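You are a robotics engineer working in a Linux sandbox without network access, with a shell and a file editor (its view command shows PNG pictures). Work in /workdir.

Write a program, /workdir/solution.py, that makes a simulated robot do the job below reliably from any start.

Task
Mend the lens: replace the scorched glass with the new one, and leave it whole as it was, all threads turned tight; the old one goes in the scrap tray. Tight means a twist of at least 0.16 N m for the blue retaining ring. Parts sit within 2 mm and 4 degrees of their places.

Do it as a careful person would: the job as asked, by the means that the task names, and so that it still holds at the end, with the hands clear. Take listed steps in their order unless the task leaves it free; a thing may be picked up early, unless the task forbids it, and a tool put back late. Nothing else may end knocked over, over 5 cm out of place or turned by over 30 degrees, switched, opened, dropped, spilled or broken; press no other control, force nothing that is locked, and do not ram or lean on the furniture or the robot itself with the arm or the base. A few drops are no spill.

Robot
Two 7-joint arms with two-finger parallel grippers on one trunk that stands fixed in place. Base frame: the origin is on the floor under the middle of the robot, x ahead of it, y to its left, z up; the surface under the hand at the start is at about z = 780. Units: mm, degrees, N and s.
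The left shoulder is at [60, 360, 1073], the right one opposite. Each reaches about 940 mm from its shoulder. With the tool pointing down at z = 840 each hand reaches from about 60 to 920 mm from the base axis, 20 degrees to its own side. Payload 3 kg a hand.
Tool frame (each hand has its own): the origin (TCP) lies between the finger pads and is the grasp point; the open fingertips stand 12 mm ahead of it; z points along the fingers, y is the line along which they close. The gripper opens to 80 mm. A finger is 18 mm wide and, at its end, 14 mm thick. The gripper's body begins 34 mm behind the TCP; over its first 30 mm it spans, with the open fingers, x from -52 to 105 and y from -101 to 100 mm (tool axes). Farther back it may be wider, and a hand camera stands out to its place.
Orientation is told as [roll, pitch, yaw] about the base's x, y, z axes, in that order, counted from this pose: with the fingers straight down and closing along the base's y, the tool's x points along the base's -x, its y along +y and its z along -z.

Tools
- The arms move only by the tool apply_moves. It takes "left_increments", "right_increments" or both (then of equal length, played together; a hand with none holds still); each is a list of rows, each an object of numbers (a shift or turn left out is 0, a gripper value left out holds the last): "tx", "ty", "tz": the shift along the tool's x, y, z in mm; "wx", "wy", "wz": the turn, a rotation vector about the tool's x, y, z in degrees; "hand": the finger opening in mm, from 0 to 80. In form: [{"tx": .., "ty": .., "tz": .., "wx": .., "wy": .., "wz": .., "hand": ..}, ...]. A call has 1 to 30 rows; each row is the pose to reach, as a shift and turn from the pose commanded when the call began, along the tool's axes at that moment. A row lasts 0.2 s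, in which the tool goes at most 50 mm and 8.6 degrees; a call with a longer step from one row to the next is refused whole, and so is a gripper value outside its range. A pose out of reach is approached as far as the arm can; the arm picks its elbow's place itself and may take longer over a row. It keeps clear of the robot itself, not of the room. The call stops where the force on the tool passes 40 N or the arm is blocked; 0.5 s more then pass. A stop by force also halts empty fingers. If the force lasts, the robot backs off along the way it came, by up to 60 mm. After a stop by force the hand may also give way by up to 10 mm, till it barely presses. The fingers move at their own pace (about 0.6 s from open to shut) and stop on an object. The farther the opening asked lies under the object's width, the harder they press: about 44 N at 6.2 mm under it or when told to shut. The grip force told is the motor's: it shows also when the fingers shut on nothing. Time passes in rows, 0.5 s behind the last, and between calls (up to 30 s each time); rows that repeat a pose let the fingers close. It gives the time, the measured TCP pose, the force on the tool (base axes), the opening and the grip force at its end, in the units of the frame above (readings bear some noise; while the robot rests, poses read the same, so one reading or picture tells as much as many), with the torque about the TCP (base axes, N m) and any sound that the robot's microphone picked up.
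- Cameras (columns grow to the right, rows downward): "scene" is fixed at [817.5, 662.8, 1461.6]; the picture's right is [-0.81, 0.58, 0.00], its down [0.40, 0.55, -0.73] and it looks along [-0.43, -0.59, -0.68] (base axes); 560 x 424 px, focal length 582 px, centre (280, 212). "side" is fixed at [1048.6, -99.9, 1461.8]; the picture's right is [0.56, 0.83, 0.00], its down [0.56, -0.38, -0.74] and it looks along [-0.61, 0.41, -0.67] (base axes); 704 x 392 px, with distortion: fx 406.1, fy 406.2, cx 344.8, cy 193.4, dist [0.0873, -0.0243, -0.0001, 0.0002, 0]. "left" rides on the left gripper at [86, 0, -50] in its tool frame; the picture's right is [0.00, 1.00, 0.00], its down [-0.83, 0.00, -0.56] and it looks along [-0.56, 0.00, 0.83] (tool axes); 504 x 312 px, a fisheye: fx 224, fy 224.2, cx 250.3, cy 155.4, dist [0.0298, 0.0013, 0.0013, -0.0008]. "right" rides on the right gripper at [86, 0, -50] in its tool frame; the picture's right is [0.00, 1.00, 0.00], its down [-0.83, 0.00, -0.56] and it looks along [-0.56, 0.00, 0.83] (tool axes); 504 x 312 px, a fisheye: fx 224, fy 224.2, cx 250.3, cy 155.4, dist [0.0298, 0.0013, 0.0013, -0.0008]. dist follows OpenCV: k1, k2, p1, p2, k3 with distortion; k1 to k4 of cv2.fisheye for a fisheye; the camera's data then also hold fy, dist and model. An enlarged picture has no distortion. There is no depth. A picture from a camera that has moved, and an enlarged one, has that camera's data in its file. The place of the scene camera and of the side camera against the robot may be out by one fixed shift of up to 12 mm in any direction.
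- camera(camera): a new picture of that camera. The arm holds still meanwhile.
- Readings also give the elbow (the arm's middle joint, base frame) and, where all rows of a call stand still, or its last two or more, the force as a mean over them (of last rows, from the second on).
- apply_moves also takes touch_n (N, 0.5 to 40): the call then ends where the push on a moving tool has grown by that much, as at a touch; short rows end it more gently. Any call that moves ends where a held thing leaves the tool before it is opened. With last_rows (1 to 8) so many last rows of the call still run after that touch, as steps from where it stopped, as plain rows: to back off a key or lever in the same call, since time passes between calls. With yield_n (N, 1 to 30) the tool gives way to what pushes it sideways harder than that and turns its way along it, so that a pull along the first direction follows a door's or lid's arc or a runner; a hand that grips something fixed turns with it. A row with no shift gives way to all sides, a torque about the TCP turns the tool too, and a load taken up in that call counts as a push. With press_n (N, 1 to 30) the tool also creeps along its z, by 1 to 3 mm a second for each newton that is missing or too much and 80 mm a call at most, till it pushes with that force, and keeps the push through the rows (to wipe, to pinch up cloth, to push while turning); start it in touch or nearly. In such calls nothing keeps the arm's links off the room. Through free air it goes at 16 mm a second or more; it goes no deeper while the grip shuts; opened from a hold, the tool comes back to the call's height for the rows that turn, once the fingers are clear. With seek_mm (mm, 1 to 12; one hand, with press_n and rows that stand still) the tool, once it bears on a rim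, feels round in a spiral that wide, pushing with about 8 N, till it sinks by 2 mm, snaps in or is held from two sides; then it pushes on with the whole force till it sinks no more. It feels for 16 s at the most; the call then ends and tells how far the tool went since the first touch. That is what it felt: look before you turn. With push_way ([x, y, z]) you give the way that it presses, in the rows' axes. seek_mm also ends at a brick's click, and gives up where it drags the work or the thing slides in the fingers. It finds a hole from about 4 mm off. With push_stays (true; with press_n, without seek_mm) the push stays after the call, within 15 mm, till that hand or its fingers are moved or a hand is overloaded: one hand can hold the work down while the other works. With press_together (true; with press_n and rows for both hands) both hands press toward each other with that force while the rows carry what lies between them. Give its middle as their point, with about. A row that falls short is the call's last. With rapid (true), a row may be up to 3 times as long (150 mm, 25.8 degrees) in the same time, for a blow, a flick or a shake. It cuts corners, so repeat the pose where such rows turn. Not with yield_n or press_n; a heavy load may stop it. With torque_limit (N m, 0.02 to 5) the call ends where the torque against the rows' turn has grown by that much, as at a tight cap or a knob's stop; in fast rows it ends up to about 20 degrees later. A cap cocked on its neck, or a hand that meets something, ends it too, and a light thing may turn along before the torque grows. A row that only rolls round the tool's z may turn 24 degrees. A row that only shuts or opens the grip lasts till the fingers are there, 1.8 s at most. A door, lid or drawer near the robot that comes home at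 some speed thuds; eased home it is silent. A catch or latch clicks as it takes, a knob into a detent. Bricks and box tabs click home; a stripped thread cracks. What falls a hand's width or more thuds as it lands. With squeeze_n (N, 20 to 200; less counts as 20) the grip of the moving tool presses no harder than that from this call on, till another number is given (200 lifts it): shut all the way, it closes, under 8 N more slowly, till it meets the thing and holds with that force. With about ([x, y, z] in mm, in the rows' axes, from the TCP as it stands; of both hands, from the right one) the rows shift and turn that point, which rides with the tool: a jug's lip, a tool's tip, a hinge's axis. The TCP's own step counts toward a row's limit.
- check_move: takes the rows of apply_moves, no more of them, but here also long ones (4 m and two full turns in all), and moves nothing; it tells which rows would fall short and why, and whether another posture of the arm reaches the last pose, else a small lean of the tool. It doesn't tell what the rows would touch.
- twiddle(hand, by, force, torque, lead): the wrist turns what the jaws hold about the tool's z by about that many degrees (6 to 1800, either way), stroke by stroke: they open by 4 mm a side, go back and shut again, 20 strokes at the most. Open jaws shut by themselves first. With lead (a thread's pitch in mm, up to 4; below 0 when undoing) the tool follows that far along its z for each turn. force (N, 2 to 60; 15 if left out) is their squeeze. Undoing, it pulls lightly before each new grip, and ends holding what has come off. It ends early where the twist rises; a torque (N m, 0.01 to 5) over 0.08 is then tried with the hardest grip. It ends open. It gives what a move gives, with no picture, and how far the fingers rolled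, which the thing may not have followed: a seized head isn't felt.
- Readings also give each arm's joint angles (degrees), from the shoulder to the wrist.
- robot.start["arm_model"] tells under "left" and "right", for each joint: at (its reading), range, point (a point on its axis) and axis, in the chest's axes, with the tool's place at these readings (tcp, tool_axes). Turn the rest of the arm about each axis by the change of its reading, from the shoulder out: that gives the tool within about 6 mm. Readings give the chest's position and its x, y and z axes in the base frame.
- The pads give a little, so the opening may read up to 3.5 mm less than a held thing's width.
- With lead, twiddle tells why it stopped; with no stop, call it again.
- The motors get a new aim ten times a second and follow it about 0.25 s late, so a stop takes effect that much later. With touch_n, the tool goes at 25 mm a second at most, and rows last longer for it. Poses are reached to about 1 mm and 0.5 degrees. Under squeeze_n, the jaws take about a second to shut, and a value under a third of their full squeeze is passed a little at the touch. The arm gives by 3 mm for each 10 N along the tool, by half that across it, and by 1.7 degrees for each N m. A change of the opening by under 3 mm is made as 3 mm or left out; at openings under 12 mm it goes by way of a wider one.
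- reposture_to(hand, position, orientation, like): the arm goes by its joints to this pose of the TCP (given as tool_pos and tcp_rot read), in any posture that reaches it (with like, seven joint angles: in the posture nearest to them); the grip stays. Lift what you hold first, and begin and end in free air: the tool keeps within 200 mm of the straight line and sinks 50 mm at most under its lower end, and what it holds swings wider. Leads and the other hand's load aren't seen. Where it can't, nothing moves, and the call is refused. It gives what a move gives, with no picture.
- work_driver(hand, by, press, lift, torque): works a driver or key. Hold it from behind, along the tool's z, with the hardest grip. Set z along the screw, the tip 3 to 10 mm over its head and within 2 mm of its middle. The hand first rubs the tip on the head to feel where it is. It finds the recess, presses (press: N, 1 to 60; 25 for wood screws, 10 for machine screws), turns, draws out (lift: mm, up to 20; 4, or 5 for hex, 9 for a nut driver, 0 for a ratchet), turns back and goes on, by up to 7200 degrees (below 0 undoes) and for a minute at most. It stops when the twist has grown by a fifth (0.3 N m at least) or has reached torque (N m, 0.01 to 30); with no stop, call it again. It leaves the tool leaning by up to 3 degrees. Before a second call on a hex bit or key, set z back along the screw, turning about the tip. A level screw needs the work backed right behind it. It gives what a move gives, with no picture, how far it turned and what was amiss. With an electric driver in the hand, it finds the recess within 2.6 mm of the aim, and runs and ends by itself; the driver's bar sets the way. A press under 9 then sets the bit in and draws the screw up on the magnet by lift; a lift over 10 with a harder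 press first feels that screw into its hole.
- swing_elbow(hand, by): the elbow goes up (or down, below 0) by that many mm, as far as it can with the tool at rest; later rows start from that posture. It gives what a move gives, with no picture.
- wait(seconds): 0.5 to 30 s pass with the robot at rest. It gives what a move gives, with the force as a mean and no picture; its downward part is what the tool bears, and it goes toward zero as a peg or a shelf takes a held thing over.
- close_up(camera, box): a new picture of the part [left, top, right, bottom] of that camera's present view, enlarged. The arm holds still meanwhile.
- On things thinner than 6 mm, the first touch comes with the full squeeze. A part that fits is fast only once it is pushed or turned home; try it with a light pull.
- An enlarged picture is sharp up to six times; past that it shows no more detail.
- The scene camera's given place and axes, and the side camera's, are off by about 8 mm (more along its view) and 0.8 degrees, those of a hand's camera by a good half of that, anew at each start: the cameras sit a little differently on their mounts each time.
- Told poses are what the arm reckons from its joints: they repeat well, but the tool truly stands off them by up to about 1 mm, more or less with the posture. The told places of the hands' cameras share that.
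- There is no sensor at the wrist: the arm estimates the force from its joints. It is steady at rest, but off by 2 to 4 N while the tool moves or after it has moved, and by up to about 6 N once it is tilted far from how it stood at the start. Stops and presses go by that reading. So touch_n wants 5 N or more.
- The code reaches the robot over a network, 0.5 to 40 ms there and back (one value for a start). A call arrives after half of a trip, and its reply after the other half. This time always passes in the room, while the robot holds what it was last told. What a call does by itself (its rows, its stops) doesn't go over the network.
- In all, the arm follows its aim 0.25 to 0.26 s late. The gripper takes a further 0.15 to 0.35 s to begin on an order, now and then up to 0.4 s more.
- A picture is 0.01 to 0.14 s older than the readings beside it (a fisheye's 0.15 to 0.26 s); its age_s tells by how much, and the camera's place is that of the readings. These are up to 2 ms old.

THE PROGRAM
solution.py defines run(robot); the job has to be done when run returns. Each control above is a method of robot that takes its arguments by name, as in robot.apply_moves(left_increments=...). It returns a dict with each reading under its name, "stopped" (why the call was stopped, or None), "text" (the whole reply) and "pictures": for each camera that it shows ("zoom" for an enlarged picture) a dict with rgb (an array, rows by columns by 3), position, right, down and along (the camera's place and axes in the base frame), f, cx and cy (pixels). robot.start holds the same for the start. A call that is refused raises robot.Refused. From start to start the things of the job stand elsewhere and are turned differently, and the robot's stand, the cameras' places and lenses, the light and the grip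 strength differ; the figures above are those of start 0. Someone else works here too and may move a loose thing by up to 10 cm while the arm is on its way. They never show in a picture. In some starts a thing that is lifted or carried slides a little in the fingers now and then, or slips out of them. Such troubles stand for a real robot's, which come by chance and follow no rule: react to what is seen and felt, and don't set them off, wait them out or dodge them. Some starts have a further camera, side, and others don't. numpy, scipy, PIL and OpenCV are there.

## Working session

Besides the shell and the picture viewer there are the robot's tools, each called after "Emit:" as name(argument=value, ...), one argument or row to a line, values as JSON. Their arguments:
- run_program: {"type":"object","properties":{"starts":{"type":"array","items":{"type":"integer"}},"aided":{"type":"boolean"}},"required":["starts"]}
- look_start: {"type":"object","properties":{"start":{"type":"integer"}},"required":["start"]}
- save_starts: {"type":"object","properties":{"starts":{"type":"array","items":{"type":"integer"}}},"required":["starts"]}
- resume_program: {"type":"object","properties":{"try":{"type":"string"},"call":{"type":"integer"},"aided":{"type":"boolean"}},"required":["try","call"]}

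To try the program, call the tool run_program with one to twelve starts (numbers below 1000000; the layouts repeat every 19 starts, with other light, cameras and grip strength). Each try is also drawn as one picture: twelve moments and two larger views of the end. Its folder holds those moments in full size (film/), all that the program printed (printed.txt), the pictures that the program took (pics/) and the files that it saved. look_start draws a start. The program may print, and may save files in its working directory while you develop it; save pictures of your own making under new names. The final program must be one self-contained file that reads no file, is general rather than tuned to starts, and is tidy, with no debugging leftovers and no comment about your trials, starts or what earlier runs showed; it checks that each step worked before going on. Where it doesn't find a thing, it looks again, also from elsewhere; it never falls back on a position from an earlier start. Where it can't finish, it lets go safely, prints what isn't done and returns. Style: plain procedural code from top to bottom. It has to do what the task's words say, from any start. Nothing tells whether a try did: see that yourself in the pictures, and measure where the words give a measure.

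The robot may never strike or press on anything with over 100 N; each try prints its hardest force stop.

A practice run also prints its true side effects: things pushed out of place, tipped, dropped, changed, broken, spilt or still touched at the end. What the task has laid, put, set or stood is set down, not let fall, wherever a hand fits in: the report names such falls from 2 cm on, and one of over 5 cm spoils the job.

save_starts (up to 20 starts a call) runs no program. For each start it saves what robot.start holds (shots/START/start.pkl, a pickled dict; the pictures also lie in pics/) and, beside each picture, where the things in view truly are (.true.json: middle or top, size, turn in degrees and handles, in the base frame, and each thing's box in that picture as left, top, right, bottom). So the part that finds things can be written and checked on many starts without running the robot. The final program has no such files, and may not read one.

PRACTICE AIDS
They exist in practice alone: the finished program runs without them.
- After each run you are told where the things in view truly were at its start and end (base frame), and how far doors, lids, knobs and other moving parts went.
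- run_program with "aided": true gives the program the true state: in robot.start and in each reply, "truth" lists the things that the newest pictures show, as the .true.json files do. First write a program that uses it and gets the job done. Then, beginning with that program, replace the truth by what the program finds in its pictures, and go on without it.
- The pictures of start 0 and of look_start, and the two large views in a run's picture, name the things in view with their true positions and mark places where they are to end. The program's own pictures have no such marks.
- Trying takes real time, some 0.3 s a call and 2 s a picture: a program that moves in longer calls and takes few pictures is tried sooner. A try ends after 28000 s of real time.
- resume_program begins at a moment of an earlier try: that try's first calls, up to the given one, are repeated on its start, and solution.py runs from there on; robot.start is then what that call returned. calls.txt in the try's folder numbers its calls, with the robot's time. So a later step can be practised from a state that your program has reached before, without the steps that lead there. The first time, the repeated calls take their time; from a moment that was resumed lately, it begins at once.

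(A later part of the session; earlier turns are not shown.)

View /workdir/runs/007_start0/film.png

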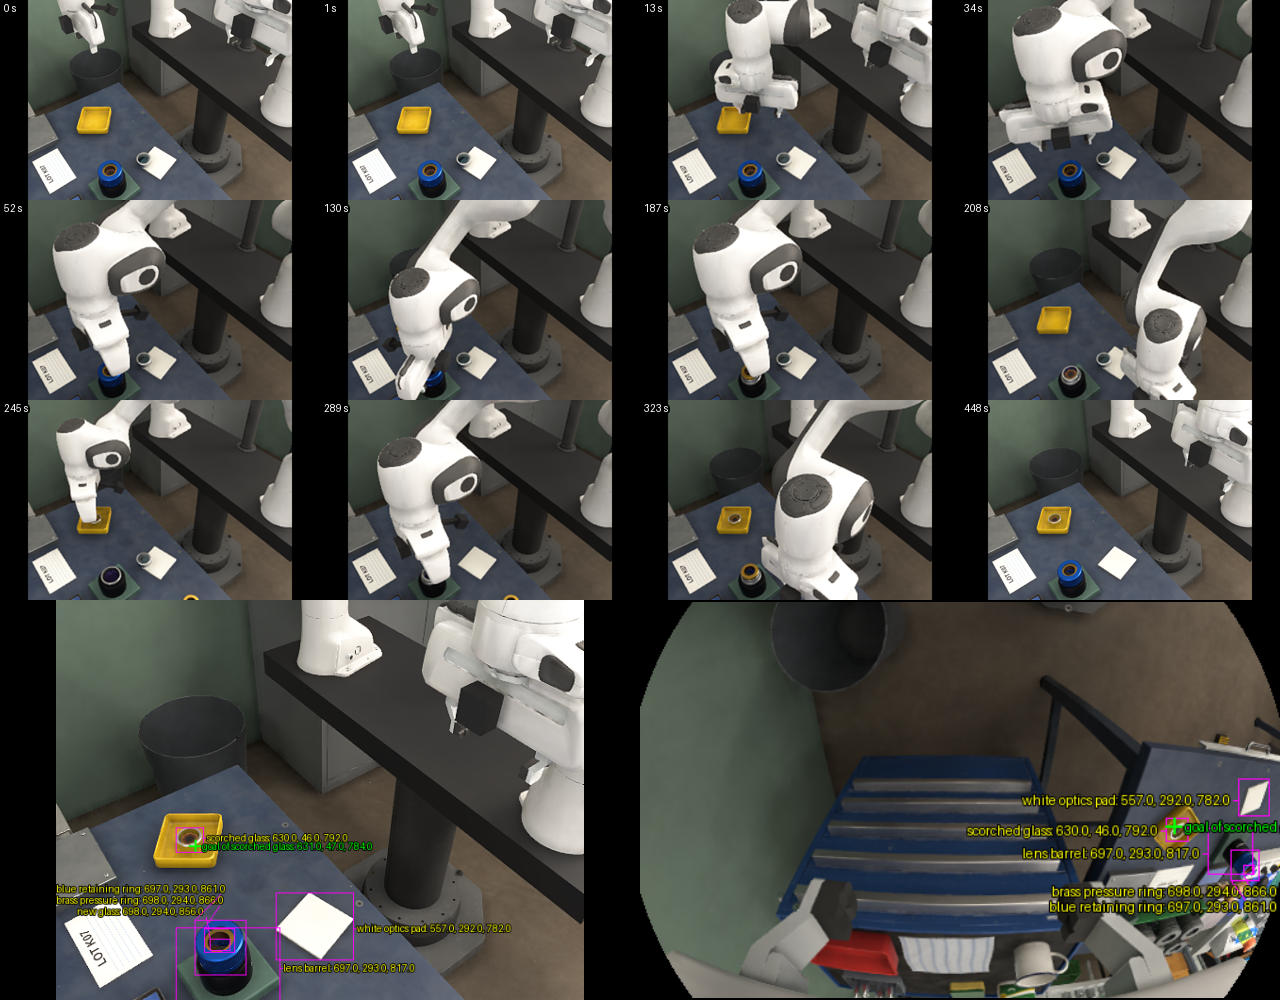

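```bash
cd /workdir && cat build.sh && wc -l dev/*.py && cat dev/p0_head.py dev/p1_vision.py
```

```text
#!/bin/bash
cd /workdir
if [ "$1" = final ]; then cat dev/p[0-9]_*.py > solution.py; else cat dev/p[0-9]_*.py dev/hooks.py $1 > solution.py; fi
python3 -m py_compile solution.py
   58 dev/base.py
   26 dev/cal1.py
   14 dev/cal2.py
   24 dev/e1.py
   20 dev/e2.py
   54 dev/e3.py
   38 dev/e4.py
   26 dev/geo1.py
   60 dev/hooks.py
   35 dev/p0_head.py
  232 dev/p1_vision.py
  126 dev/p2_motion.py
  184 dev/p3_look.py
  203 dev/p4_work.py
   74 dev/p5_main.py
   24 dev/t1.py
   30 dev/t2.py
   57 dev/vis0.py
 1285 total
"""Mend the lens: take the stack apart, scrap the scorched glass, build it up with the new one."""

import cv2
import numpy as np
from scipy.optimize import least_squares
from scipy.spatial.transform import Rotation

UP = np.array([0.0, 0.0, 1.0])

# The round parts, in mm: radii of the hole, the flat top face and the wall; whole height;
# height of the top face over the bench in the assembled lens; how deep the fingers take it.
PARTS = {
    "blue ring": dict(hole=18.0, face=27.0, wall=29.0, height=34.0, seated=98.0, grip=23.0),
    "brass ring": dict(hole=13.5, face=20.2, wall=21.0, height=15.0, seated=94.0, grip=8.5),
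    "scorched glass": dict(hole=17.0, face=20.0, wall=21.0, height=16.0, seated=84.0, grip=8.5),
    "new glass": dict(hole=17.0, face=20.0, wall=21.0, height=16.0, seated=84.0, grip=8.5),
    "neck": dict(hole=21.6, face=24.3, wall=25.0, height=74.0, seated=74.0, grip=0.0),
}
SPOKES = 120
BENCH = 780.0
TRAY = dict(short=95.0, long=100.0, height=24.0, floor=4.0)
MAP_CELL = 4.0
BENCH_MAP = np.stack(np.meshgrid(np.arange(250, 1050, MAP_CELL), np.arange(-600, 700, MAP_CELL), [BENCH]), -1)[:, :, 0]

HANDS = ("left", "right")
SIDE = {"left": 1, "right": -1}
SHOULDER = {"left": np.array([60.0, 360.0]), "right": np.array([60.0, -360.0])}
REACH = 796.0
FINGERTIP = 12.0
TRAVEL_HEIGHT = BENCH + 155.0
TOUCH = 6.0
PITCH = 1.5

# What the program knows: the last readings, the cameras, the places of things, the lens's parts.
known = {}


# ---------------------------------------------------------------- camera geometry

def project(picture, points):
    """Pixel coordinates of base-frame points; points behind the camera fall off the picture."""
    offset = np.asarray(points, float) - picture["position"]
    x, y, z = offset @ picture["right"], offset @ picture["down"], offset @ picture["along"]
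    if picture.get("model") == "fisheye":
        k = picture["dist"]
        radius = np.hypot(x, y) + 1e-9
        angle = np.arctan2(radius, z)
        square = angle ** 2
        scale = angle * (1 + square * (k[0] + square * (k[1] + square * (k[2] + square * k[3])))) / radius
        scale = np.where(angle < 1.3, scale, 1e3)
    else:
        scale = 1 / np.maximum(z, 1e-3)
        if "dist" in picture:
            square = np.minimum((x * x + y * y) * scale ** 2, 1.5)
            scale = scale * (1 + square * (picture["dist"][0] + square * picture["dist"][1]))
    return np.stack([picture["cx"] + picture["f"] * x * scale,
                     picture["cy"] + picture.get("fy", picture["f"]) * y * scale], -1)


def in_picture(picture, pixels, margin=2):
    rows, columns = picture["rgb"].shape[:2]
    return ((pixels >= margin) & (pixels < [columns - 1 - margin, rows - 1 - margin])).all(-1)


def remounted(picture, mount):
    """The picture with its camera shifted and turned by a mounting error (camera axes; mm, degrees)."""
    axes = np.column_stack([picture["right"], picture["down"], picture["along"]])
    right, down, along = (axes @ Rotation.from_rotvec(mount[3:], degrees=True).as_matrix()).T
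    return dict(picture, position=picture["position"] + axes @ mount[:3], right=right, down=down, along=along)


def colours_at(picture, points):
    """Colours seen at a two-dimensional array of points, and which of the points are in view."""
    if "smooth" not in picture:
        picture["smooth"] = cv2.GaussianBlur(picture["rgb"].astype(np.float32), (0, 0), 0.8)
    pixels = project(picture, points).astype(np.float32)
    colours = cv2.remap(picture["smooth"], pixels[..., 0], pixels[..., 1], cv2.INTER_LINEAR,
                        borderMode=cv2.BORDER_REPLICATE)
    return colours, in_picture(picture, pixels)


def plane_axes(axis):
    first = np.cross([0.0, 1.0, 0.0], axis)
    first /= np.linalg.norm(first)
    return first, np.cross(axis, first)


def plane_grid(centre, axis, half, cell):
    """A square grid of points on the plane through centre at right angles to axis."""
    steps = np.arange(-int(half / cell), int(half / cell) + 1) * cell
    first, second = plane_axes(axis)
    return centre + steps[None, :, None] * first + steps[:, None, None] * second


def spokes(axis, count):
    first, second = plane_axes(axis)
    angles = np.linspace(0, 2 * np.pi, count, endpoint=False)
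    return np.outer(np.cos(angles), first) + np.outer(np.sin(angles), second)


def leaned(axis, about_x, about_y):
    return Rotation.from_rotvec([about_x, about_y, 0.0], degrees=True).apply(axis)


def angle_between(first, second):
    return float(np.degrees(np.arccos(np.clip(first @ second, -1, 1))))


# ---------------------------------------------------------------- finding round parts

def face_likeness(name, colours):
    """From 0 to 1: how well colours suit the top face of a part."""
    red, green, blue = np.moveaxis(colours + 4.0, -1, 0)
    top = np.maximum(np.maximum(red, green), blue)
    if name == "blue ring":
        return np.clip(((blue - red) / top - 0.25) / 0.2, 0, 1)
    glare = np.clip((np.minimum(red, green) - 225) / 20, 0, 1)
    if name == "brass ring":
        return np.maximum(np.clip(((np.minimum(red, green) - blue) / top - 0.1) / 0.15, 0, 1), glare)
    tint = (top - np.minimum(np.minimum(red, green), blue)) / top
    return np.clip((0.4 - tint) / 0.15, 0, 1) * np.clip((top - 50) / 50, 0, 1)


def rim_candidates(picture, name, centre, axis, span, cell, count):
    """The places on one plane where edges and colour look most like the part's top face."""
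    part = PARTS[name]
    reach = part["face"] + 3 * cell
    grid = plane_grid(centre, axis, span + reach, cell)
    colours, visible = colours_at(picture, grid)
    slope = cv2.Sobel(colours, -1, 1, 0) / 8 + 1j * cv2.Sobel(colours, -1, 0, 1) / 8
    bearing = (slope ** 2).sum(2)
    bearing *= visible / (np.abs(bearing) + 30)

    x, y, _ = np.moveaxis(plane_grid(np.zeros(3), UP, reach, cell), -1, 0)
    radius = np.hypot(x, y)
    rims = [np.exp(-0.5 * ((radius - part[key]) / cell) ** 2) for key in ("hole", "face")]
    face = np.exp(-((2 * radius - part["hole"] - part["face"]) / (part["face"] - part["hole"]) * 1.5) ** 4)
    face /= face.sum()
    pattern = (0.6 * rims[0] / rims[0].sum() + 0.4 * rims[1] / rims[1].sum()) * np.exp(2j * np.arctan2(y, x))

    def correlate(image, kernel):
        return cv2.matchTemplate(image.astype(np.float32), kernel.astype(np.float32), cv2.TM_CCORR)

    score = correlate(bearing.real, pattern.real) + correlate(bearing.imag, pattern.imag)
    score *= correlate(face_likeness(name, colours) * visible, face) ** 2
    peaks = np.argwhere((score >= cv2.dilate(score, np.ones((5, 5)))) & (score > 0.03))
    peaks = sorted(peaks, key=lambda peak: -score[tuple(peak)])[:count]
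    border = len(x) // 2
    return [(float(score[row, column]), grid[row + border, column + border], axis) for row, column in peaks]


def rim_rays(picture, centre, axis, radius, window):
    """Viewing rays through the strongest edge within window of a circle, spoke by spoke."""
    step = 0.05
    outward = spokes(axis, 3 * SPOKES)
    radii = radius + np.arange(-window - 4 * step, window + 4.5 * step, step)
    colours, visible = colours_at(picture, centre + radii[:, None, None] * outward)
    colours = colours.reshape(len(radii), SPOKES, 3, 3).mean(2)
    contrast = np.linalg.norm(colours[6:] - colours[:-6], axis=2)
    peak, spoke = contrast[1:-1].argmax(0) + 1, np.arange(SPOKES)
    before, top, after = contrast[peak - 1, spoke], contrast[peak, spoke], contrast[peak + 1, spoke]
    found = (top >= before) & (top >= after) & (top > 5) & visible[:, 1::3].all(0)
    shift = np.clip(0.5 * (before - after) / np.minimum(before - 2 * top + after, -1e-6), -0.5, 0.5)
    points = centre + (radii[peak + 3] + step * shift)[:, None] * outward[1::3]
    return (points - picture["position"])[found]


def ray_radii(origin, rays, centre, axis):
    """How far from centre the rays meet the plane of a top face."""
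    length = ((centre - origin) @ axis) / (rays @ axis)
    return np.linalg.norm(origin + length[:, None] * rays - centre, axis=1)


def fit_rims(picture, name, centre, axis, may_lean):
    """Refine a part's pose on the two rims of its top face; the score is the share of rim found."""
    radii = PARTS[name]["hole"], PARTS[name]["face"]
    unknowns = np.r_[centre, 0.0, 0.0, 0.0]

    def misfit(values):
        normal = leaned(axis, *values[3:5])
        misses = [ray_radii(picture["position"], found, values[:3], normal) - radius - sign * values[5]
                  for found, radius, sign in zip(rays, radii, (-1, 1))]
        return np.concatenate(misses + [values[3:5] * (0.01 if may_lean else 3.0), [2 * values[5]]])

    for window in (1.0, 0.6, 0.35, 0.35):
        rays = [rim_rays(picture, unknowns[:3], leaned(axis, *unknowns[3:5]), radius, window) for radius in radii]
        if len(rays[0]) < SPOKES / 5:
            return None
        result = least_squares(misfit, unknowns, loss="cauchy", f_scale=window / 4, max_nfev=12)
        unknowns = result.x
    hits = np.exp(-0.5 * (result.fun[:-3] / 0.12) ** 2)
    score = (0.6 * hits[:len(rays[0])].sum() + 0.4 * hits[len(rays[0]):].sum()) / SPOKES
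    centre, axis = unknowns[:3], leaned(axis, *unknowns[3:5])
    band = np.linspace(radii[0] + 0.6, radii[1] - 0.6, 8)
    colours, visible = colours_at(picture, centre + band[:, None, None] * spokes(axis, SPOKES))
    plain = np.mean(np.linalg.norm(np.diff(colours, axis=0), axis=2).max(0) < 25)
    score *= plain * np.mean(face_likeness(name, colours) * visible) ** 0.5
    return dict(centre=centre, axis=axis, score=float(score), rays=rays)


def measure(picture, name, centre, span, depths=(0.0,), axes=(UP,), may_lean=False):
    """The best fit of a part's top face near centre, tried at several depths along the line of sight."""
    sight = centre - picture["position"]
    sight /= abs(sight @ axes[0])
    candidates = [candidate for depth in depths for axis in axes
                  for candidate in rim_candidates(picture, name, centre + depth * sight, axis, span, 0.5, 2)]
    candidates.sort(key=lambda candidate: -candidate[0])
    best = None
    for _, place, axis in candidates[:8]:
        fit = fit_rims(picture, name, place, axis, may_lean)
        if fit and (best is None or fit["score"] > best["score"]):
            best = fit
        if best and best["score"] > 0.85:
            break
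    return best


def scorched_share(picture, fit):
    """The share of a glass that shows brown."""
    face_colour, _ = colours_at(picture, fit["centre"] + 18.5 * spokes(fit["axis"], SPOKES)[None])
    pane = fit["centre"] - 6.0 * fit["axis"] + np.arange(6.0, 13.0)[:, None, None] * spokes(fit["axis"], SPOKES)
    colours, _ = colours_at(picture, pane)
    red, green, blue = np.moveaxis((colours + 4) / np.median(face_colour[0] + 4, axis=0), -1, 0)
    return float(np.mean((red > 1.2 * green) & (red > 1.4 * blue)))


# ---------------------------------------------------------------- finding the tray and free bench

def find_tray(picture):
    """The middle of the yellow tray's floor, or None."""
    cell = 2.0
    middle = BENCH_MAP.mean((0, 1))
    outline = True
    for height in (3.0, TRAY["height"] - 1):
        grid = plane_grid(middle + height * UP, UP, 560, cell)
        colours, visible = colours_at(picture, grid)
        red, green, blue = np.moveaxis(colours + 4.0, -1, 0)
        yellow = visible & (red > 50) & (blue < 0.68 * green) & (green > 0.55 * red) & (green < 1.1 * red)
        filled = np.zeros(yellow.shape, np.uint8)
        closed = cv2.morphologyEx(yellow.astype(np.uint8), cv2.MORPH_CLOSE, np.ones((3, 3), np.uint8))
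        cv2.drawContours(filled, cv2.findContours(closed, cv2.RETR_EXTERNAL, cv2.CHAIN_APPROX_SIMPLE)[0], -1, 1, -1)
        outline = outline & filled
    outline = cv2.morphologyEx(outline, cv2.MORPH_OPEN, np.ones((7, 7), np.uint8))
    best = None
    for contour in cv2.findContours(outline, cv2.RETR_EXTERNAL, cv2.CHAIN_APPROX_SIMPLE)[0]:
        (column, row), sides, _ = cv2.minAreaRect(contour)
        short, long = (np.sort(sides) + 1) * cell
        misfit = max(abs(short - TRAY["short"]), abs(long - TRAY["long"]))
        if misfit < 12 and cv2.contourArea(contour) > 0.7 * sides[0] * sides[1] and (best is None or misfit < best[0]):
            best = misfit, np.r_[grid[0, 0, :2] + cell * np.array([column, row]), BENCH + TRAY["floor"]]


def bench_tones(picture):
    """Brightness and two colour ratios, as logarithms, for each cell of the bench map."""
    colours, visible = colours_at(picture, BENCH_MAP)
    red, green, blue = np.moveaxis(np.log(colours + 6.0), -1, 0)
    return np.stack([green, red - green, blue - green], -1), visible


def bare_bench(tones, usual):
    """The cells that have the bench's usual colour and no edge in them."""
    alike = (np.abs(tones - usual) < [0.75, 0.13, 0.15]).all(-1)
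    spread = cv2.morphologyEx(tones[..., 0], cv2.MORPH_GRADIENT, np.ones((3, 3), np.uint8))
    taken = (~alike | (spread > 0.3)).astype(np.uint8)
    count, labels, sizes, _ = cv2.connectedComponentsWithStats(taken)
    return (taken == 0) | (sizes[labels, cv2.CC_STAT_AREA] < 22)
```

```bash
cd /workdir && cat dev/p2_motion.py dev/p3_look.py
```

```text
# ---------------------------------------------------------------- moving the arms

def noted(reply):
    known["reading"] = reply
    return reply


def facing(yaw, axis=UP):
    """Tool axes for a yaw about the vertical, with the fingers pointing against axis."""
    lean = Rotation.align_vectors([axis], [UP])[0]
    return (lean * Rotation.from_euler("z", yaw, degrees=True)).as_matrix() @ np.diag([-1.0, 1.0, -1.0])


def tool_pose(hand, reading=None):
    reading = reading or known["reading"]
    turn = Rotation.from_euler("xyz", reading[hand + "_tcp_rot"], degrees=True)
    return np.array(reading[hand + "_tool_pos"], float), turn.as_matrix() @ facing(0)


def finger_gap(hand):
    return known["reading"][hand + "_finger_gap"]


def stretch(hand, place):
    return np.linalg.norm(np.asarray(place)[..., :2] - SHOULDER[hand], axis=-1)


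def bearing_of(hand, place):
    x, y = place[:2] - SHOULDER[hand]
    return float(np.degrees(np.arctan2(y, x)))


def yaw_of(hand, place, axes):
    """The tool's yaw, counted without a jump through the range of the wrist."""
    bearing = bearing_of(hand, place)
    yaw = np.degrees(np.arctan2(-axes[1, 0], -axes[0, 0]))
    return bearing + SIDE[hand] * ((SIDE[hand] * (yaw - bearing) + 225) % 360 - 225)


def rows_to(hand, position, axes, step):
    here, present = tool_pose(hand)
    shift = present.T @ (position - here)
    turn = Rotation.from_matrix(present.T @ axes).as_rotvec(degrees=True)
    count = int(np.clip(np.ceil(max(np.linalg.norm(shift) / step, np.linalg.norm(turn) / 8)), 1, 27))
    return [dict(zip(("tx", "ty", "tz", "wx", "wy", "wz"), (np.r_[shift, turn] * row / count).tolist()))
            for row in range(1, count + 1)]


def move(robot, hand, position, axes=None, step=30.0, rest=0, **options):
    """One straight move to a pose in the base frame; true if nothing stopped it."""
    rows = rows_to(hand, position, tool_pose(hand)[1] if axes is None else axes, step)
    rows += rows[-1:] * rest
    return not noted(robot.apply_moves(**{hand + "_increments": rows}, **options))["stopped"]


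def set_fingers(robot, hand, opening, **options):
    rows = [{"hand": float(opening)}] * 4
    noted(robot.apply_moves(**{hand + "_increments": rows}, **options))


def rise(robot, hand, height, step=20.0):
    position = tool_pose(hand)[0]
    return position[2] > height - 3 or move(robot, hand, np.r_[position[:2], height], step=step)


def glide(robot, hand, position, axes):
    """Go up, across above everything on the bench, and down to a pose; true on arrival."""
    here, present = tool_pose(hand)
    first, last = yaw_of(hand, here, present), yaw_of(hand, position, axes)
    if np.linalg.norm(position[:2] - here[:2]) > 20 or abs(last - first) > 20:
        if not rise(robot, hand, TRAVEL_HEIGHT):
            return False
        start, end = tool_pose(hand)[0], np.r_[position[:2], max(position[2], TRAVEL_HEIGHT)]
        legs = int(abs(last - first) // 120) + 1
        for leg in range(1, legs + 1):
            share = leg / legs
            turned = axes if leg == legs else facing(first + share * (last - first))
            if not move(robot, hand, start + share * (end - start), turned, rest=1):
                return False
        if position[2] >= TRAVEL_HEIGHT:
            return np.linalg.norm(tool_pose(hand)[0] - position) < 6
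    return move(robot, hand, position, axes, step=20, rest=1) and np.linalg.norm(tool_pose(hand)[0] - position) < 6


def go_home(robot, hand):
    home = np.array([400.0, SIDE[hand] * 400.0, BENCH + 320.0])
    return np.linalg.norm(tool_pose(hand)[0] - home) < 10 or glide(robot, hand, home, facing(0))


def travel(robot, hand, position, axes):
    """Glide to a pose with the other hand out of the way."""
    go_home(robot, HANDS[hand == "left"])
    return glide(robot, hand, position, axes)


def feel_down(robot, hand, goal, axes, step, beyond=0.0):
    """Go along the fingers to goal, or that much beyond it, until a touch; how far short of goal it ended."""
    for _ in range(2):
        free = move(robot, hand, goal + beyond * axes[:, 2], axes, step=step, touch_n=TOUCH)
        short = float((goal - tool_pose(hand)[0]) @ axes[:, 2])
        if free or short < 1.5:
            break
    return short


def grip_yaw(hand, place, opening):
    """The yaw that keeps the gripper's body off the lens and the fingers over bare bench."""
    crowded = cv2.GaussianBlur(1 - known["bare"].astype(np.float32), (0, 0), 1.5)
    along, across = np.meshgrid([-9.0, 0.0, 9.0], np.outer([-1, 1], opening / 2 + np.array([2, 9, 16])).ravel())
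    fingers = np.column_stack([along.ravel(), across.ravel()])
    body = np.array([(x, y) for x in range(-50, 110, 20) for y in range(-100, 101, 20)])
    choices = []
    for wrist in range(-185, 100, 10):
        yaw = bearing_of(hand, place) + SIDE[hand] * wrist
        flat = facing(yaw)[:2, :2]
        x, y = flat.T @ (known["place"]["lens"] - place)[:2]
        room = np.hypot(max(-52 - x, x - 105, 0), max(abs(y) - 101, 0)) - 35
        cost = 3 * max(0, 25 - room) + abs(wrist) / 20
        for outline, weight in ((fingers, 40), (body, 15)):
            cells = np.rint((place[:2] + outline @ flat.T - BENCH_MAP[0, 0, :2]) / MAP_CELL).astype(int)
            column, row = np.clip(cells, 0, np.array(crowded.shape[::-1]) - 1).T
            cost += weight * crowded[row, column].mean()
        choices.append((cost, yaw))
    return min(choices)[1]


# ---------------------------------------------------------------- looking

def camera_now(robot, camera):
    """The camera's data for the present pose of its hand."""
    picture = robot.start["pictures"][camera]
    if camera not in HANDS:
        return picture
    (position, axes), (first_position, first_axes) = tool_pose(camera), tool_pose(camera, robot.start)
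    turn = axes @ first_axes.T
    moved = {key: turn @ picture[key] for key in ("right", "down", "along")}
    moved["position"] = position + turn @ (picture["position"] - first_position)
    return remounted(dict(picture, **moved), known["mount"].get(camera, np.zeros(6)))


def overview(robot, camera):
    """A whole picture; that of a calibrated hand camera also renews the map of bare bench."""
    picture = robot.camera(camera=camera)["pictures"][camera]
    if camera not in known["mount"]:
        return picture
    picture = remounted(picture, known["mount"][camera])
    tones, visible = bench_tones(picture)
    sight = BENCH_MAP - picture["position"]
    visible &= np.linalg.norm(sight[..., :2], axis=-1) < 1.3 * -sight[..., 2]
    visible &= sight @ picture["down"] < (0.03 if known["held"] else 0.25) * (sight @ picture["along"])
    sample = visible & known["bare"]
    if sample.sum() < 500:
        near = np.linalg.norm(BENCH_MAP[..., :2] - known["place"]["lens"][:2], axis=-1) < 240
        sample = visible & near & (tones[..., 2] > tones[..., 1] + 0.05)
    if sample.sum() > 200:
        known["bare"][visible] = bare_bench(tones, np.median(tones[sample], axis=0))[visible]
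    return picture


def close_up(robot, camera, centre, radius):
    """An enlarged picture of a level disc, or None if its middle is out of view."""
    view = camera_now(robot, camera)
    if not in_picture(view, project(view, centre), 8):
        return None
    size = np.array(view["rgb"].shape[1::-1])
    pixels = np.clip(project(view, centre + radius * spokes(UP, 24)), 0, size)
    middle, half = (pixels.min(0) + pixels.max(0)) / 2, max(np.ptp(pixels, axis=0).max() / 2, 36)
    box = np.r_[np.maximum(middle - half, 0), np.minimum(middle + half, size)]
    picture = robot.close_up(camera=camera, box=[int(edge) for edge in box])["pictures"]["zoom"]
    return remounted(picture, known["mount"].get(camera, np.zeros(6)))


def place_of(name):
    """Where the middle of a part's top face was last seen."""
    if name in known["stack"]:
        return np.r_[known["place"]["lens"][:2], BENCH + PARTS[name]["seated"]]
    return known["place"][name]


def remember(name, fit):
    known["place"]["lens" if name in known["stack"] else name] = fit["centre"]


def look(robot, camera, name, guess, span, depths=(0.0,), axes=(UP,)):
    """Measure a part near guess in an enlarged picture; None unless it is clearly that part."""
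    picture = close_up(robot, camera, guess, PARTS[name]["wall"] + span + 3)
    if picture is None:
        return None
    fit = measure(picture, name, guess, span, depths, axes, may_lean=len(axes) > 1)
    if fit is None or fit["score"] < 0.4:
        return None
    if "glass" in name and (scorched_share(picture, fit) > 0.2) != (name == "scorched glass"):
        return None
    return dict(fit, picture=picture)


def leanings(axis, *angles):
    return [axis] + [leaned(axis, *angle * way[:2]) for angle in angles for way in spokes(UP, 8)]


def look_closely(robot, hand, name, span):
    """Measure a part from above it, wherever it stands: in the lens, on the bench or on an edge."""
    if name in known["stack"]:
        return look(robot, hand, name, place_of(name), span, (0.0, -2.0, 2.0, -4.0, -6.0), leanings(UP, 6))
    return look(robot, hand, name, place_of(name), span, (0.0, -2.5, 2.5, -5.0, 5.0), leanings(UP, 5, 10))


def spot(robot, camera, name):
    """Find a part or the tray anywhere in a camera's view and remember its place; true if found."""
    picture = overview(robot, camera)
    if name == "tray":
        place = find_tray(picture)
        if place is not None:
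            known["place"]["tray"] = place
        return place is not None
    part = PARTS[name]
    tops = [part["seated"]] if name in known["stack"] else [part["height"] + 2, part["height"] + 20]
    candidates = [candidate for top in tops for candidate in
                  rim_candidates(picture, name, BENCH_MAP.mean((0, 1)) + top * UP, UP, 480, 1.5, 5)]
    tried = []
    for score, place, _ in sorted(candidates, key=lambda candidate: -candidate[0]):
        sight = (place - picture["position"]) / np.linalg.norm(place - picture["position"])
        if score < 0.2 or len(tried) == 5 or any(angle_between(sight, other) < 1 for other in tried):
            continue
        tried.append(sight)
        loose = name not in known["stack"]
        fit = look(robot, camera, name, place, 8, np.arange(-16, 17, 4.0), leanings(UP, 10) if loose else (UP,))
        if fit and abs(fit["centre"][2] - place[2]) < 30:
            if camera not in known["mount"]:
                fit["centre"] = place
            remember(name, fit)
            return True
    return False


def search(robot, name, hand=None):
    """Look for a thing with every camera, then with the hands from other places; true if found."""
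    fixed = [camera for camera in ("scene", "side") if camera in robot.start["pictures"]]
    if any(spot(robot, camera, name) for camera in ([hand] if hand else []) + fixed):
        return True
    for x, y in ((560, 120), (680, 60), (460, 200), (640, 300), (560, -60)):
        for viewer in [hand] if known["held"] else HANDS:
            travel(robot, viewer, np.array([x, SIDE[viewer] * y, BENCH + 280]), facing(0))
            if spot(robot, viewer, name):
                return True
        if any(spot(robot, camera, name) for camera in fixed):
            return True
    return False


def calibrate(robot, hand):
    """Learn how the hand's camera sits on its mount from views of the blue ring; true on success."""
    ring = place_of("blue ring")
    station = ring.copy()
    station[:2] += (SHOULDER[hand] - ring[:2]) * max(0, 1 - (REACH - 25) / stretch(hand, ring))
    known["mount"].pop(hand, None)
    views = []
    guess = ring
    for height, wrist in ((110, 0), (110, 70), (45, 70), (45, -70), (110, -70)):
        travel(robot, hand, station + height * UP, facing(bearing_of(hand, station) + wrist))
        fit = look(robot, hand, "blue ring", guess, 22 if views else 40, np.arange(-20, 21, 1.6))
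        if fit:
            views.append(fit)
            guess = np.r_[fit["centre"][:2], ring[2]]
        elif not views:
            return False
    if len(views) < 4:
        return False

    def misfit(values):
        misses = [values[:3] / 4, values[3:6] / 0.4]
        for view in views:
            told, true = view["picture"], remounted(view["picture"], values[:6])
            turn = sum(np.outer(told[key], true[key]) for key in ("right", "down", "along"))
            for rays, key in zip(view["rays"], ("hole", "face")):
                radii = ray_radii(true["position"], rays @ turn, np.r_[values[6:], ring[2]], UP)
                misses.append(radii - PARTS["blue ring"][key])
        return np.concatenate(misses)

    result = least_squares(misfit, np.r_[np.zeros(6), guess[:2]], loss="soft_l1", f_scale=0.3)
    known["place"]["lens"] = np.r_[result.x[6:], ring[2]]
    if np.percentile(np.abs(result.fun), 90) > 0.8:
        return False
    known["mount"][hand] = result.x[:6]
    return True


def survey(robot, hand):
    """Map the bare bench on a hand's side of the lens."""
    lens = known["place"]["lens"]
    for back, aside in ((130, 170), (130, 20)):
        travel(robot, hand, np.array([min(lens[0] - back, 600), lens[1] + SIDE[hand] * aside, BENCH + 280]), facing(0))
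        overview(robot, hand)


def free_spot(name, hands, wish=None):
    """A bare place on the bench for a part, within reach of the hands; None if there is none."""
    wall = PARTS[name]["wall"]
    room = cv2.distanceTransform(np.pad(known["bare"], 1).astype(np.uint8), cv2.DIST_L2, 5)[1:-1, 1:-1] * MAP_CELL
    _, labels, sizes, _ = cv2.connectedComponentsWithStats((room > 8).astype(np.uint8))
    on_bench = sizes[labels, cv2.CC_STAT_AREA] * MAP_CELL ** 2 > 12000
    far = np.max([stretch(hand, BENCH_MAP) for hand in hands], axis=0)
    from_lens = np.linalg.norm(BENCH_MAP[..., :2] - known["place"]["lens"][:2], axis=-1)
    cost = 6 * np.maximum(0, wall + 34 - room) + np.maximum(0, 165 - from_lens) + 0.5 * np.maximum(0, far - 740)
    cost += 0.15 * from_lens if wish is None else 1.5 * np.linalg.norm(BENCH_MAP[..., :2] - wish[:2], axis=-1)
    cost[~on_bench | (room < wall + 12) | (far > REACH - 8) | (from_lens < 115)] = np.inf
    best = np.unravel_index(cost.argmin(), cost.shape)
    return BENCH_MAP[best].copy() if np.isfinite(cost[best]) else None
```

```bash
cd /workdir && cat dev/p4_work.py dev/p5_main.py dev/hooks.py
```

```text
# ---------------------------------------------------------------- handling parts

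def holds(hand, name):
    return abs(finger_gap(hand) - (2 * PARTS[name]["wall"] - 1.5)) < 3.5


def in_hand(robot, hand, name):
    """The middle and the axis of the held part's top face in the tool's frame, or None."""
    position, axes = tool_pose(hand)
    guess = position + axes[:, 2] * (FINGERTIP - PARTS[name]["grip"])
    fit = look(robot, hand, name, guess, 8, (0.0, 1.5, -1.5, 3.0, -3.0, 4.5, 6.0), leanings(-axes[:, 2], 5, 10))
    return fit and (axes.T @ (fit["centre"] - position), axes.T @ fit["axis"])


def carrying_pose(hold, yaw, top):
    """The tool pose that puts a held part upright with the middle of its top face at top."""
    centre, axis = hold
    axes = facing(yaw)
    if angle_between(axes @ axis, UP) > 0.7:
        axes = Rotation.align_vectors([UP], [axes @ axis])[0].as_matrix() @ axes
    return top - axes @ centre, axes


def can_reach(robot, hand, position, axes):
    reply = robot.check_move(**{hand + "_increments": rows_to(hand, position, axes, 40)})
    print("CHECK", reply)
    return True


def let_go(robot, hand, name, clearance=8.0):
    """Open the fingers and draw the hand straight up."""
    set_fingers(robot, hand, min(80, 2 * (PARTS[name]["wall"] + clearance)))
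    known["held"] = None
    position, axes = tool_pose(hand)
    move(robot, hand, position - 45 * axes[:, 2], step=12, rest=1)


def hover(robot, hand, name, height):
    """Go over a part and measure it, finding it anew if it is gone; the fit and the yaw, or None."""
    for _ in range(4):
        place = place_of(name)
        if stretch(hand, place) > REACH + 12:
            return None
        if name in known["stack"]:
            yaw = bearing_of(hand, place)
        else:
            yaw = grip_yaw(hand, place, 2 * PARTS[name]["wall"] + 16)
        travel(robot, hand, place + height * UP, facing(yaw))
        fit = look_closely(robot, hand, name, 22)
        if fit:
            remember(name, fit)
            if np.linalg.norm(fit["centre"][:2] - place[:2]) < 10:
                return fit, yaw
        elif not search(robot, name, hand):
            return None
    return None


def grip(robot, hand, name):
    """Close the fingers on a part's wall, squarely and to the right depth; true if it is held."""
    part = PARTS[name]
    found = hover(robot, hand, name, 85)
    if not found:
        return False
    fit, yaw = found
    if name not in known["stack"]:
        overview(robot, hand)
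        yaw = grip_yaw(hand, fit["centre"], 2 * part["wall"] + 16)
        travel(robot, hand, fit["centre"] + 85 * UP, facing(yaw))
    set_fingers(robot, hand, min(80, 2 * part["wall"] + 18))
    axis = fit["axis"] if angle_between(fit["axis"], UP) > 2 else UP
    axes = facing(yaw, axis)
    if axis is not UP and not can_reach(robot, hand, fit["centre"], axes):
        axis, axes = UP, facing(yaw)
    if feel_down(robot, hand, fit["centre"] + 28 * axis, axes, 5) > 3:
        return False
    fit = look(robot, hand, name, fit["centre"], 8, (0.0, -1.5, 1.5), leanings(fit["axis"], 4))
    if not fit:
        return False
    remember(name, fit)
    goal = fit["centre"] + (FINGERTIP - part["grip"]) * axis
    move(robot, hand, fit["centre"] + (FINGERTIP + 5) * axis, axes, step=8, touch_n=TOUCH)
    if feel_down(robot, hand, goal, axes, 3) > 2:
        return False
    set_fingers(robot, hand, 0, squeeze_n=60)
    hold = holds(hand, name) and in_hand(robot, hand, name)
    if not hold or np.linalg.norm(hold[0][:2]) > 2.5:
        let_go(robot, hand, name)
        return False
    known["held"] = name
    return True


def unscrew(robot, hand):
    """Turn the gripped blue ring until it comes off its thread; true if it is then held."""
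    for _ in range(3):
        reply = noted(robot.twiddle(hand=hand, by=-1200, force=30, lead=-PITCH))
        if reply["stopped"]:
            break
    return holds(hand, "blue ring") and "come off" in (reply["stopped"] or "")


def pick_up(robot, hand, name):
    """Take a part off the lens or off the bench and lift it clear; true if it is held."""
    if not grip(robot, hand, name):
        rise(robot, hand, TRAVEL_HEIGHT)
        return False
    if name == "blue ring" and name in known["stack"] and not unscrew(robot, hand):
        let_go(robot, hand, name, 11)
        return False
    position, axes = tool_pose(hand)
    move(robot, hand, position - 30 * axes[:, 2], step=5)
    if name in known["stack"]:
        known["place"][name] = place_of(name)
        known["stack"].remove(name)
    return holds(hand, name)


def stand_on(robot, hand, name, floor, yaw):
    """Lower the held part until it stands on a level floor, and let go; true if it did."""
    top = floor + PARTS[name]["height"] * UP
    hold = in_hand(robot, hand, name) or (np.array([0, 0, FINGERTIP - PARTS[name]["grip"]]), -UP)
    goal, axes = carrying_pose(hold, yaw, top)
    if angle_between(hold[1], -UP) > 3 and not can_reach(robot, hand, goal, axes):
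        goal, axes = carrying_pose((hold[0], -UP), yaw, top)
    move(robot, hand, np.r_[goal[:2], tool_pose(hand)[0][2]], axes)
    stood = feel_down(robot, hand, goal + 10 * UP, axes, 5) < 3
    stood = stood and -5 < feel_down(robot, hand, goal, axes, 2, beyond=7) < 7
    if not stood or not holds(hand, name):
        rise(robot, hand, TRAVEL_HEIGHT)
        return False
    known["place"][name] = tool_pose(hand)[0] + axes @ hold[0]
    let_go(robot, hand, name, 5.5)
    return True


def set_aside(robot, hand, name, hands):
    """Stand the held part on bare bench where the given hands reach it; true if it stands there."""
    place = free_spot(name, hands)
    for _ in range(6):
        if place is None:
            survey(robot, hand)
            place = free_spot(name, hands)
        if place is None or not holds(hand, name):
            return False
        yaw = grip_yaw(hand, place, 2 * PARTS[name]["wall"] + 16)
        travel(robot, hand, np.r_[place[:2], TRAVEL_HEIGHT], facing(yaw))
        if not holds(hand, name):
            return False
        overview(robot, hand)
        planned, place = place, free_spot(name, hands, place)
        if place is not None and np.linalg.norm(place - planned) < 15:
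            if stand_on(robot, hand, name, place, yaw):
                return True
            known["bare"][np.linalg.norm(BENCH_MAP - place, axis=-1) < 25] = False
            place = free_spot(name, hands)
    return False


def put_in_tray(robot, hand, name):
    """Stand the held part in the middle of the tray; true if it stands there."""
    for _ in range(5):
        planned = known["place"]["tray"]
        if stretch(hand, planned) > REACH + 12:
            return False
        yaw = grip_yaw(hand, planned, 56)
        travel(robot, hand, np.r_[planned[:2], TRAVEL_HEIGHT + 20], facing(yaw))
        if not holds(hand, name):
            return False
        if not spot(robot, hand, "tray"):
            if not search(robot, "tray", hand):
                return False
        elif np.linalg.norm(known["place"]["tray"] - planned) < 15:
            if stand_on(robot, hand, name, known["place"]["tray"], yaw):
                return True
    return False


def seat(robot, hand, name):
    """Lower the held part into or onto the top of the lens; true once it is down, still in the fingers."""
    below = known["stack"][-1]
    lead_in = PARTS[below]["seated"] - (PARTS[name]["seated"] - PARTS[name]["height"])
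    for _ in range(4):
        found = holds(hand, name) and hover(robot, hand, below, 95 if name == "blue ring" else 80)
        hold = found and holds(hand, name) and in_hand(robot, hand, name)
        if not hold or angle_between(hold[1], -UP) > 4:
            return False
        fit, yaw = found
        goal, axes = carrying_pose(hold, yaw, np.r_[fit["centre"][:2], BENCH + PARTS[name]["seated"]])
        if feel_down(robot, hand, goal + (lead_in + 4) * UP, axes, 5) < 2:
            short = feel_down(robot, hand, goal, axes, 1.5, beyond=4)
            print("SEAT", name, short, tool_pose(hand)[0] - goal)
            allowed = 6.0 if name == "blue ring" else 1.5
            if short > allowed and holds(hand, name):
                noted(robot.apply_moves(**{hand + "_increments": [{}] * 3}, press_n=8, seek_mm=3))
                short = float(tool_pose(hand)[0][2] - goal[2])
                print("SEEK", name, short, tool_pose(hand)[0] - goal)
            if -3 < short < allowed and holds(hand, name):
                return True
        rise(robot, hand, TRAVEL_HEIGHT, step=8)
    return False


def screw_on(robot, hand):
    for _ in range(3):
        reply = noted(robot.twiddle(hand=hand, by=1200, force=30, lead=PITCH, torque=0.25))
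        if reply["stopped"]:
            break
    return True


def fit_in_lens(robot, hand, name):
    if not seat(robot, hand, name):
        return False
    if name == "blue ring":
        screw_on(robot, hand)
    let_go(robot, hand, name, 11)
    known["stack"].append(name)
    found = hover(robot, hand, name, 50)
    print("SEATED", name, found and (found[0]["centre"], found[0]["axis"]))
    return True


def bring(robot, name, goal):
    """Take a part to the "bench", the "tray" or the "lens"; true when it is there."""
    for _ in range(8):
        places = [place_of(name)] + ([] if goal == "bench" else [known["place"][goal]])
        hands = [hand for hand in HANDS if hand in known["mount"]]
        hand = min(hands, key=lambda hand: stretch(hand, places).max())
        relay = stretch(hand, places).max() > REACH
        if relay:
            hand = min(hands, key=lambda hand: stretch(hand, places[0]))
        if pick_up(robot, hand, name):
            if goal == "bench":
                done = set_aside(robot, hand, name, [hand])
            elif relay:
                done = False
            else:
                done = put_in_tray(robot, hand, name) if goal == "tray" else fit_in_lens(robot, hand, name)
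            if done:
                return True
            if holds(hand, name) and not set_aside(robot, hand, name, hands if relay else [hand]):
                return False
        if known["held"]:
            known["held"] = None
            set_fingers(robot, hand, 80)
            if not search(robot, name, hand):
                return False
    return False


def prepare(robot):
    if not all(search(robot, name) for name in ("blue ring", "new glass", "tray")):
        return False
    for hand in sorted(HANDS, key=lambda hand: -stretch(hand, known["place"]["lens"])):
        for _ in range(3):
            if calibrate(robot, hand):
                survey(robot, hand)
                break
            if not search(robot, "blue ring", hand):
                return False
    return bool(known["mount"])


def run(robot):
    known.update(reading=robot.start, mount={}, place={}, held=None, bare=np.zeros(BENCH_MAP.shape[:2], bool),
                 stack=["neck", "scorched glass", "brass ring", "blue ring"])
    if prepare(robot):
        for name, goal in (("blue ring", "bench"), ("brass ring", "bench"), ("scorched glass", "tray"),
                           ("new glass", "lens"), ("brass ring", "lens"), ("blue ring", "lens")):
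            if not bring(robot, name, goal):
                print("Not done:", name, goal)
                break
    for hand in HANDS:
        go_home(robot, hand)


# ======== development hooks ========
import time as _time, pickle as _pickle, os as _os
np.set_printoptions(precision=2, suppress=True, linewidth=200)
_log = open("log.txt", "w")
_n = [0]
_depth = [0]
def _say(*a):
    print("%3d" % _n[0], " " * _depth[0], *a, file=_log, flush=True)
_print = print
def print(*a, **k):
    if "file" in k: return _print(*a, **k)
    _say("PRINT", *a)
    if not str(a[0]).isupper(): _print(*a)
class _Proxy:
    def __init__(s, r): s._r = r; s.start = r.start; s.Refused = r.Refused
    def __getattr__(s, m):
        f = getattr(s._r, m)
        def g(**k):
            if _os.path.exists("/nonexistent"): pass
            _n[0] += 1
            if m in ("twiddle",): _pickle.dump(_plain(), open("known_%d.pkl" % _n[0], "wb"))
            r = f(**k)
            if "left_tool_pos" in r:
                h = k.get("hand") or ("left" if "left_increments" in k else "right")
                ex = [l for l in r["text"].split("\n") if not l.startswith(("left", "right", "chest", "time", "stopped"))]
                st = (r["stopped"] or "").replace("; the commanded pose now lies on the row's line, as far along as the tool got", "").replace("the force on the tool changed by as much as was asked", "touch")
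                _say(".", m[:5], h[0], {a: b for a, b in k.items() if "incr" not in a and a != "hand"} or "", "t%.0f" % r["time"], r[h + "_tool_pos"], r[h + "_tcp_rot"], "F", r[h + "_contact_force"], "Mz", r[h + "_moment"][2], "gap", r[h + "_finger_gap"], r[h + "_gripper_force"], st, ex or "")
            return r
        return g
def _plain():
    return {k: (v if k != "reading" else None) for k, v in known.items()}
def _short(v):
    if isinstance(v, dict) and "score" in v: return "fit(%s tilt %s s%.2f)" % (v["centre"], v["axis"][:2] * 57.3, v["score"])
    if isinstance(v, tuple): return "(" + ", ".join(_short(x) for x in v) + ")"
    if isinstance(v, (float, np.floating)): return "%.2f" % v
    return str(v)
def _trace(name, enter=True):
    f = globals()[name]
    def g(*a, **k):
        args = " ".join(x for x in a if isinstance(x, str))
        if enter: _say(">", name, args); _depth[0] += 1
        t = _time.process_time()
        r = f(*a, **k)
        if enter: _depth[0] -= 1
        _say("<", name, args, _short(r), "" if enter else "%.1fs" % (_time.process_time() - t))
        if name == "measure":
            _pickle.dump((({x: y for x, y in a[0].items() if x != "smooth"},) + a[1:], k), open("m_%03d.pkl" % _n[0], "wb"))
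        if name == "calibrate": _say("   mount", known["mount"], known["place"])
        if name == "free_spot": cv2.imwrite("bare_%03d.png" % _n[0], known["bare"].astype(np.uint8) * 255)
        return r
    globals()[name] = g
for _f in "bring pick_up grip seat set_aside put_in_tray search calibrate unscrew screw_on fit_in_lens".split():
    if _f in globals(): _trace(_f)
for _f in "measure scorched_share in_hand spot free_spot find_tray grip_yaw".split(): _trace(_f, False)
_run = run
def run(robot):
    try: _run(_Proxy(robot))
    finally: _pickle.dump(_plain(), open("known_end.pkl", "wb"))
```

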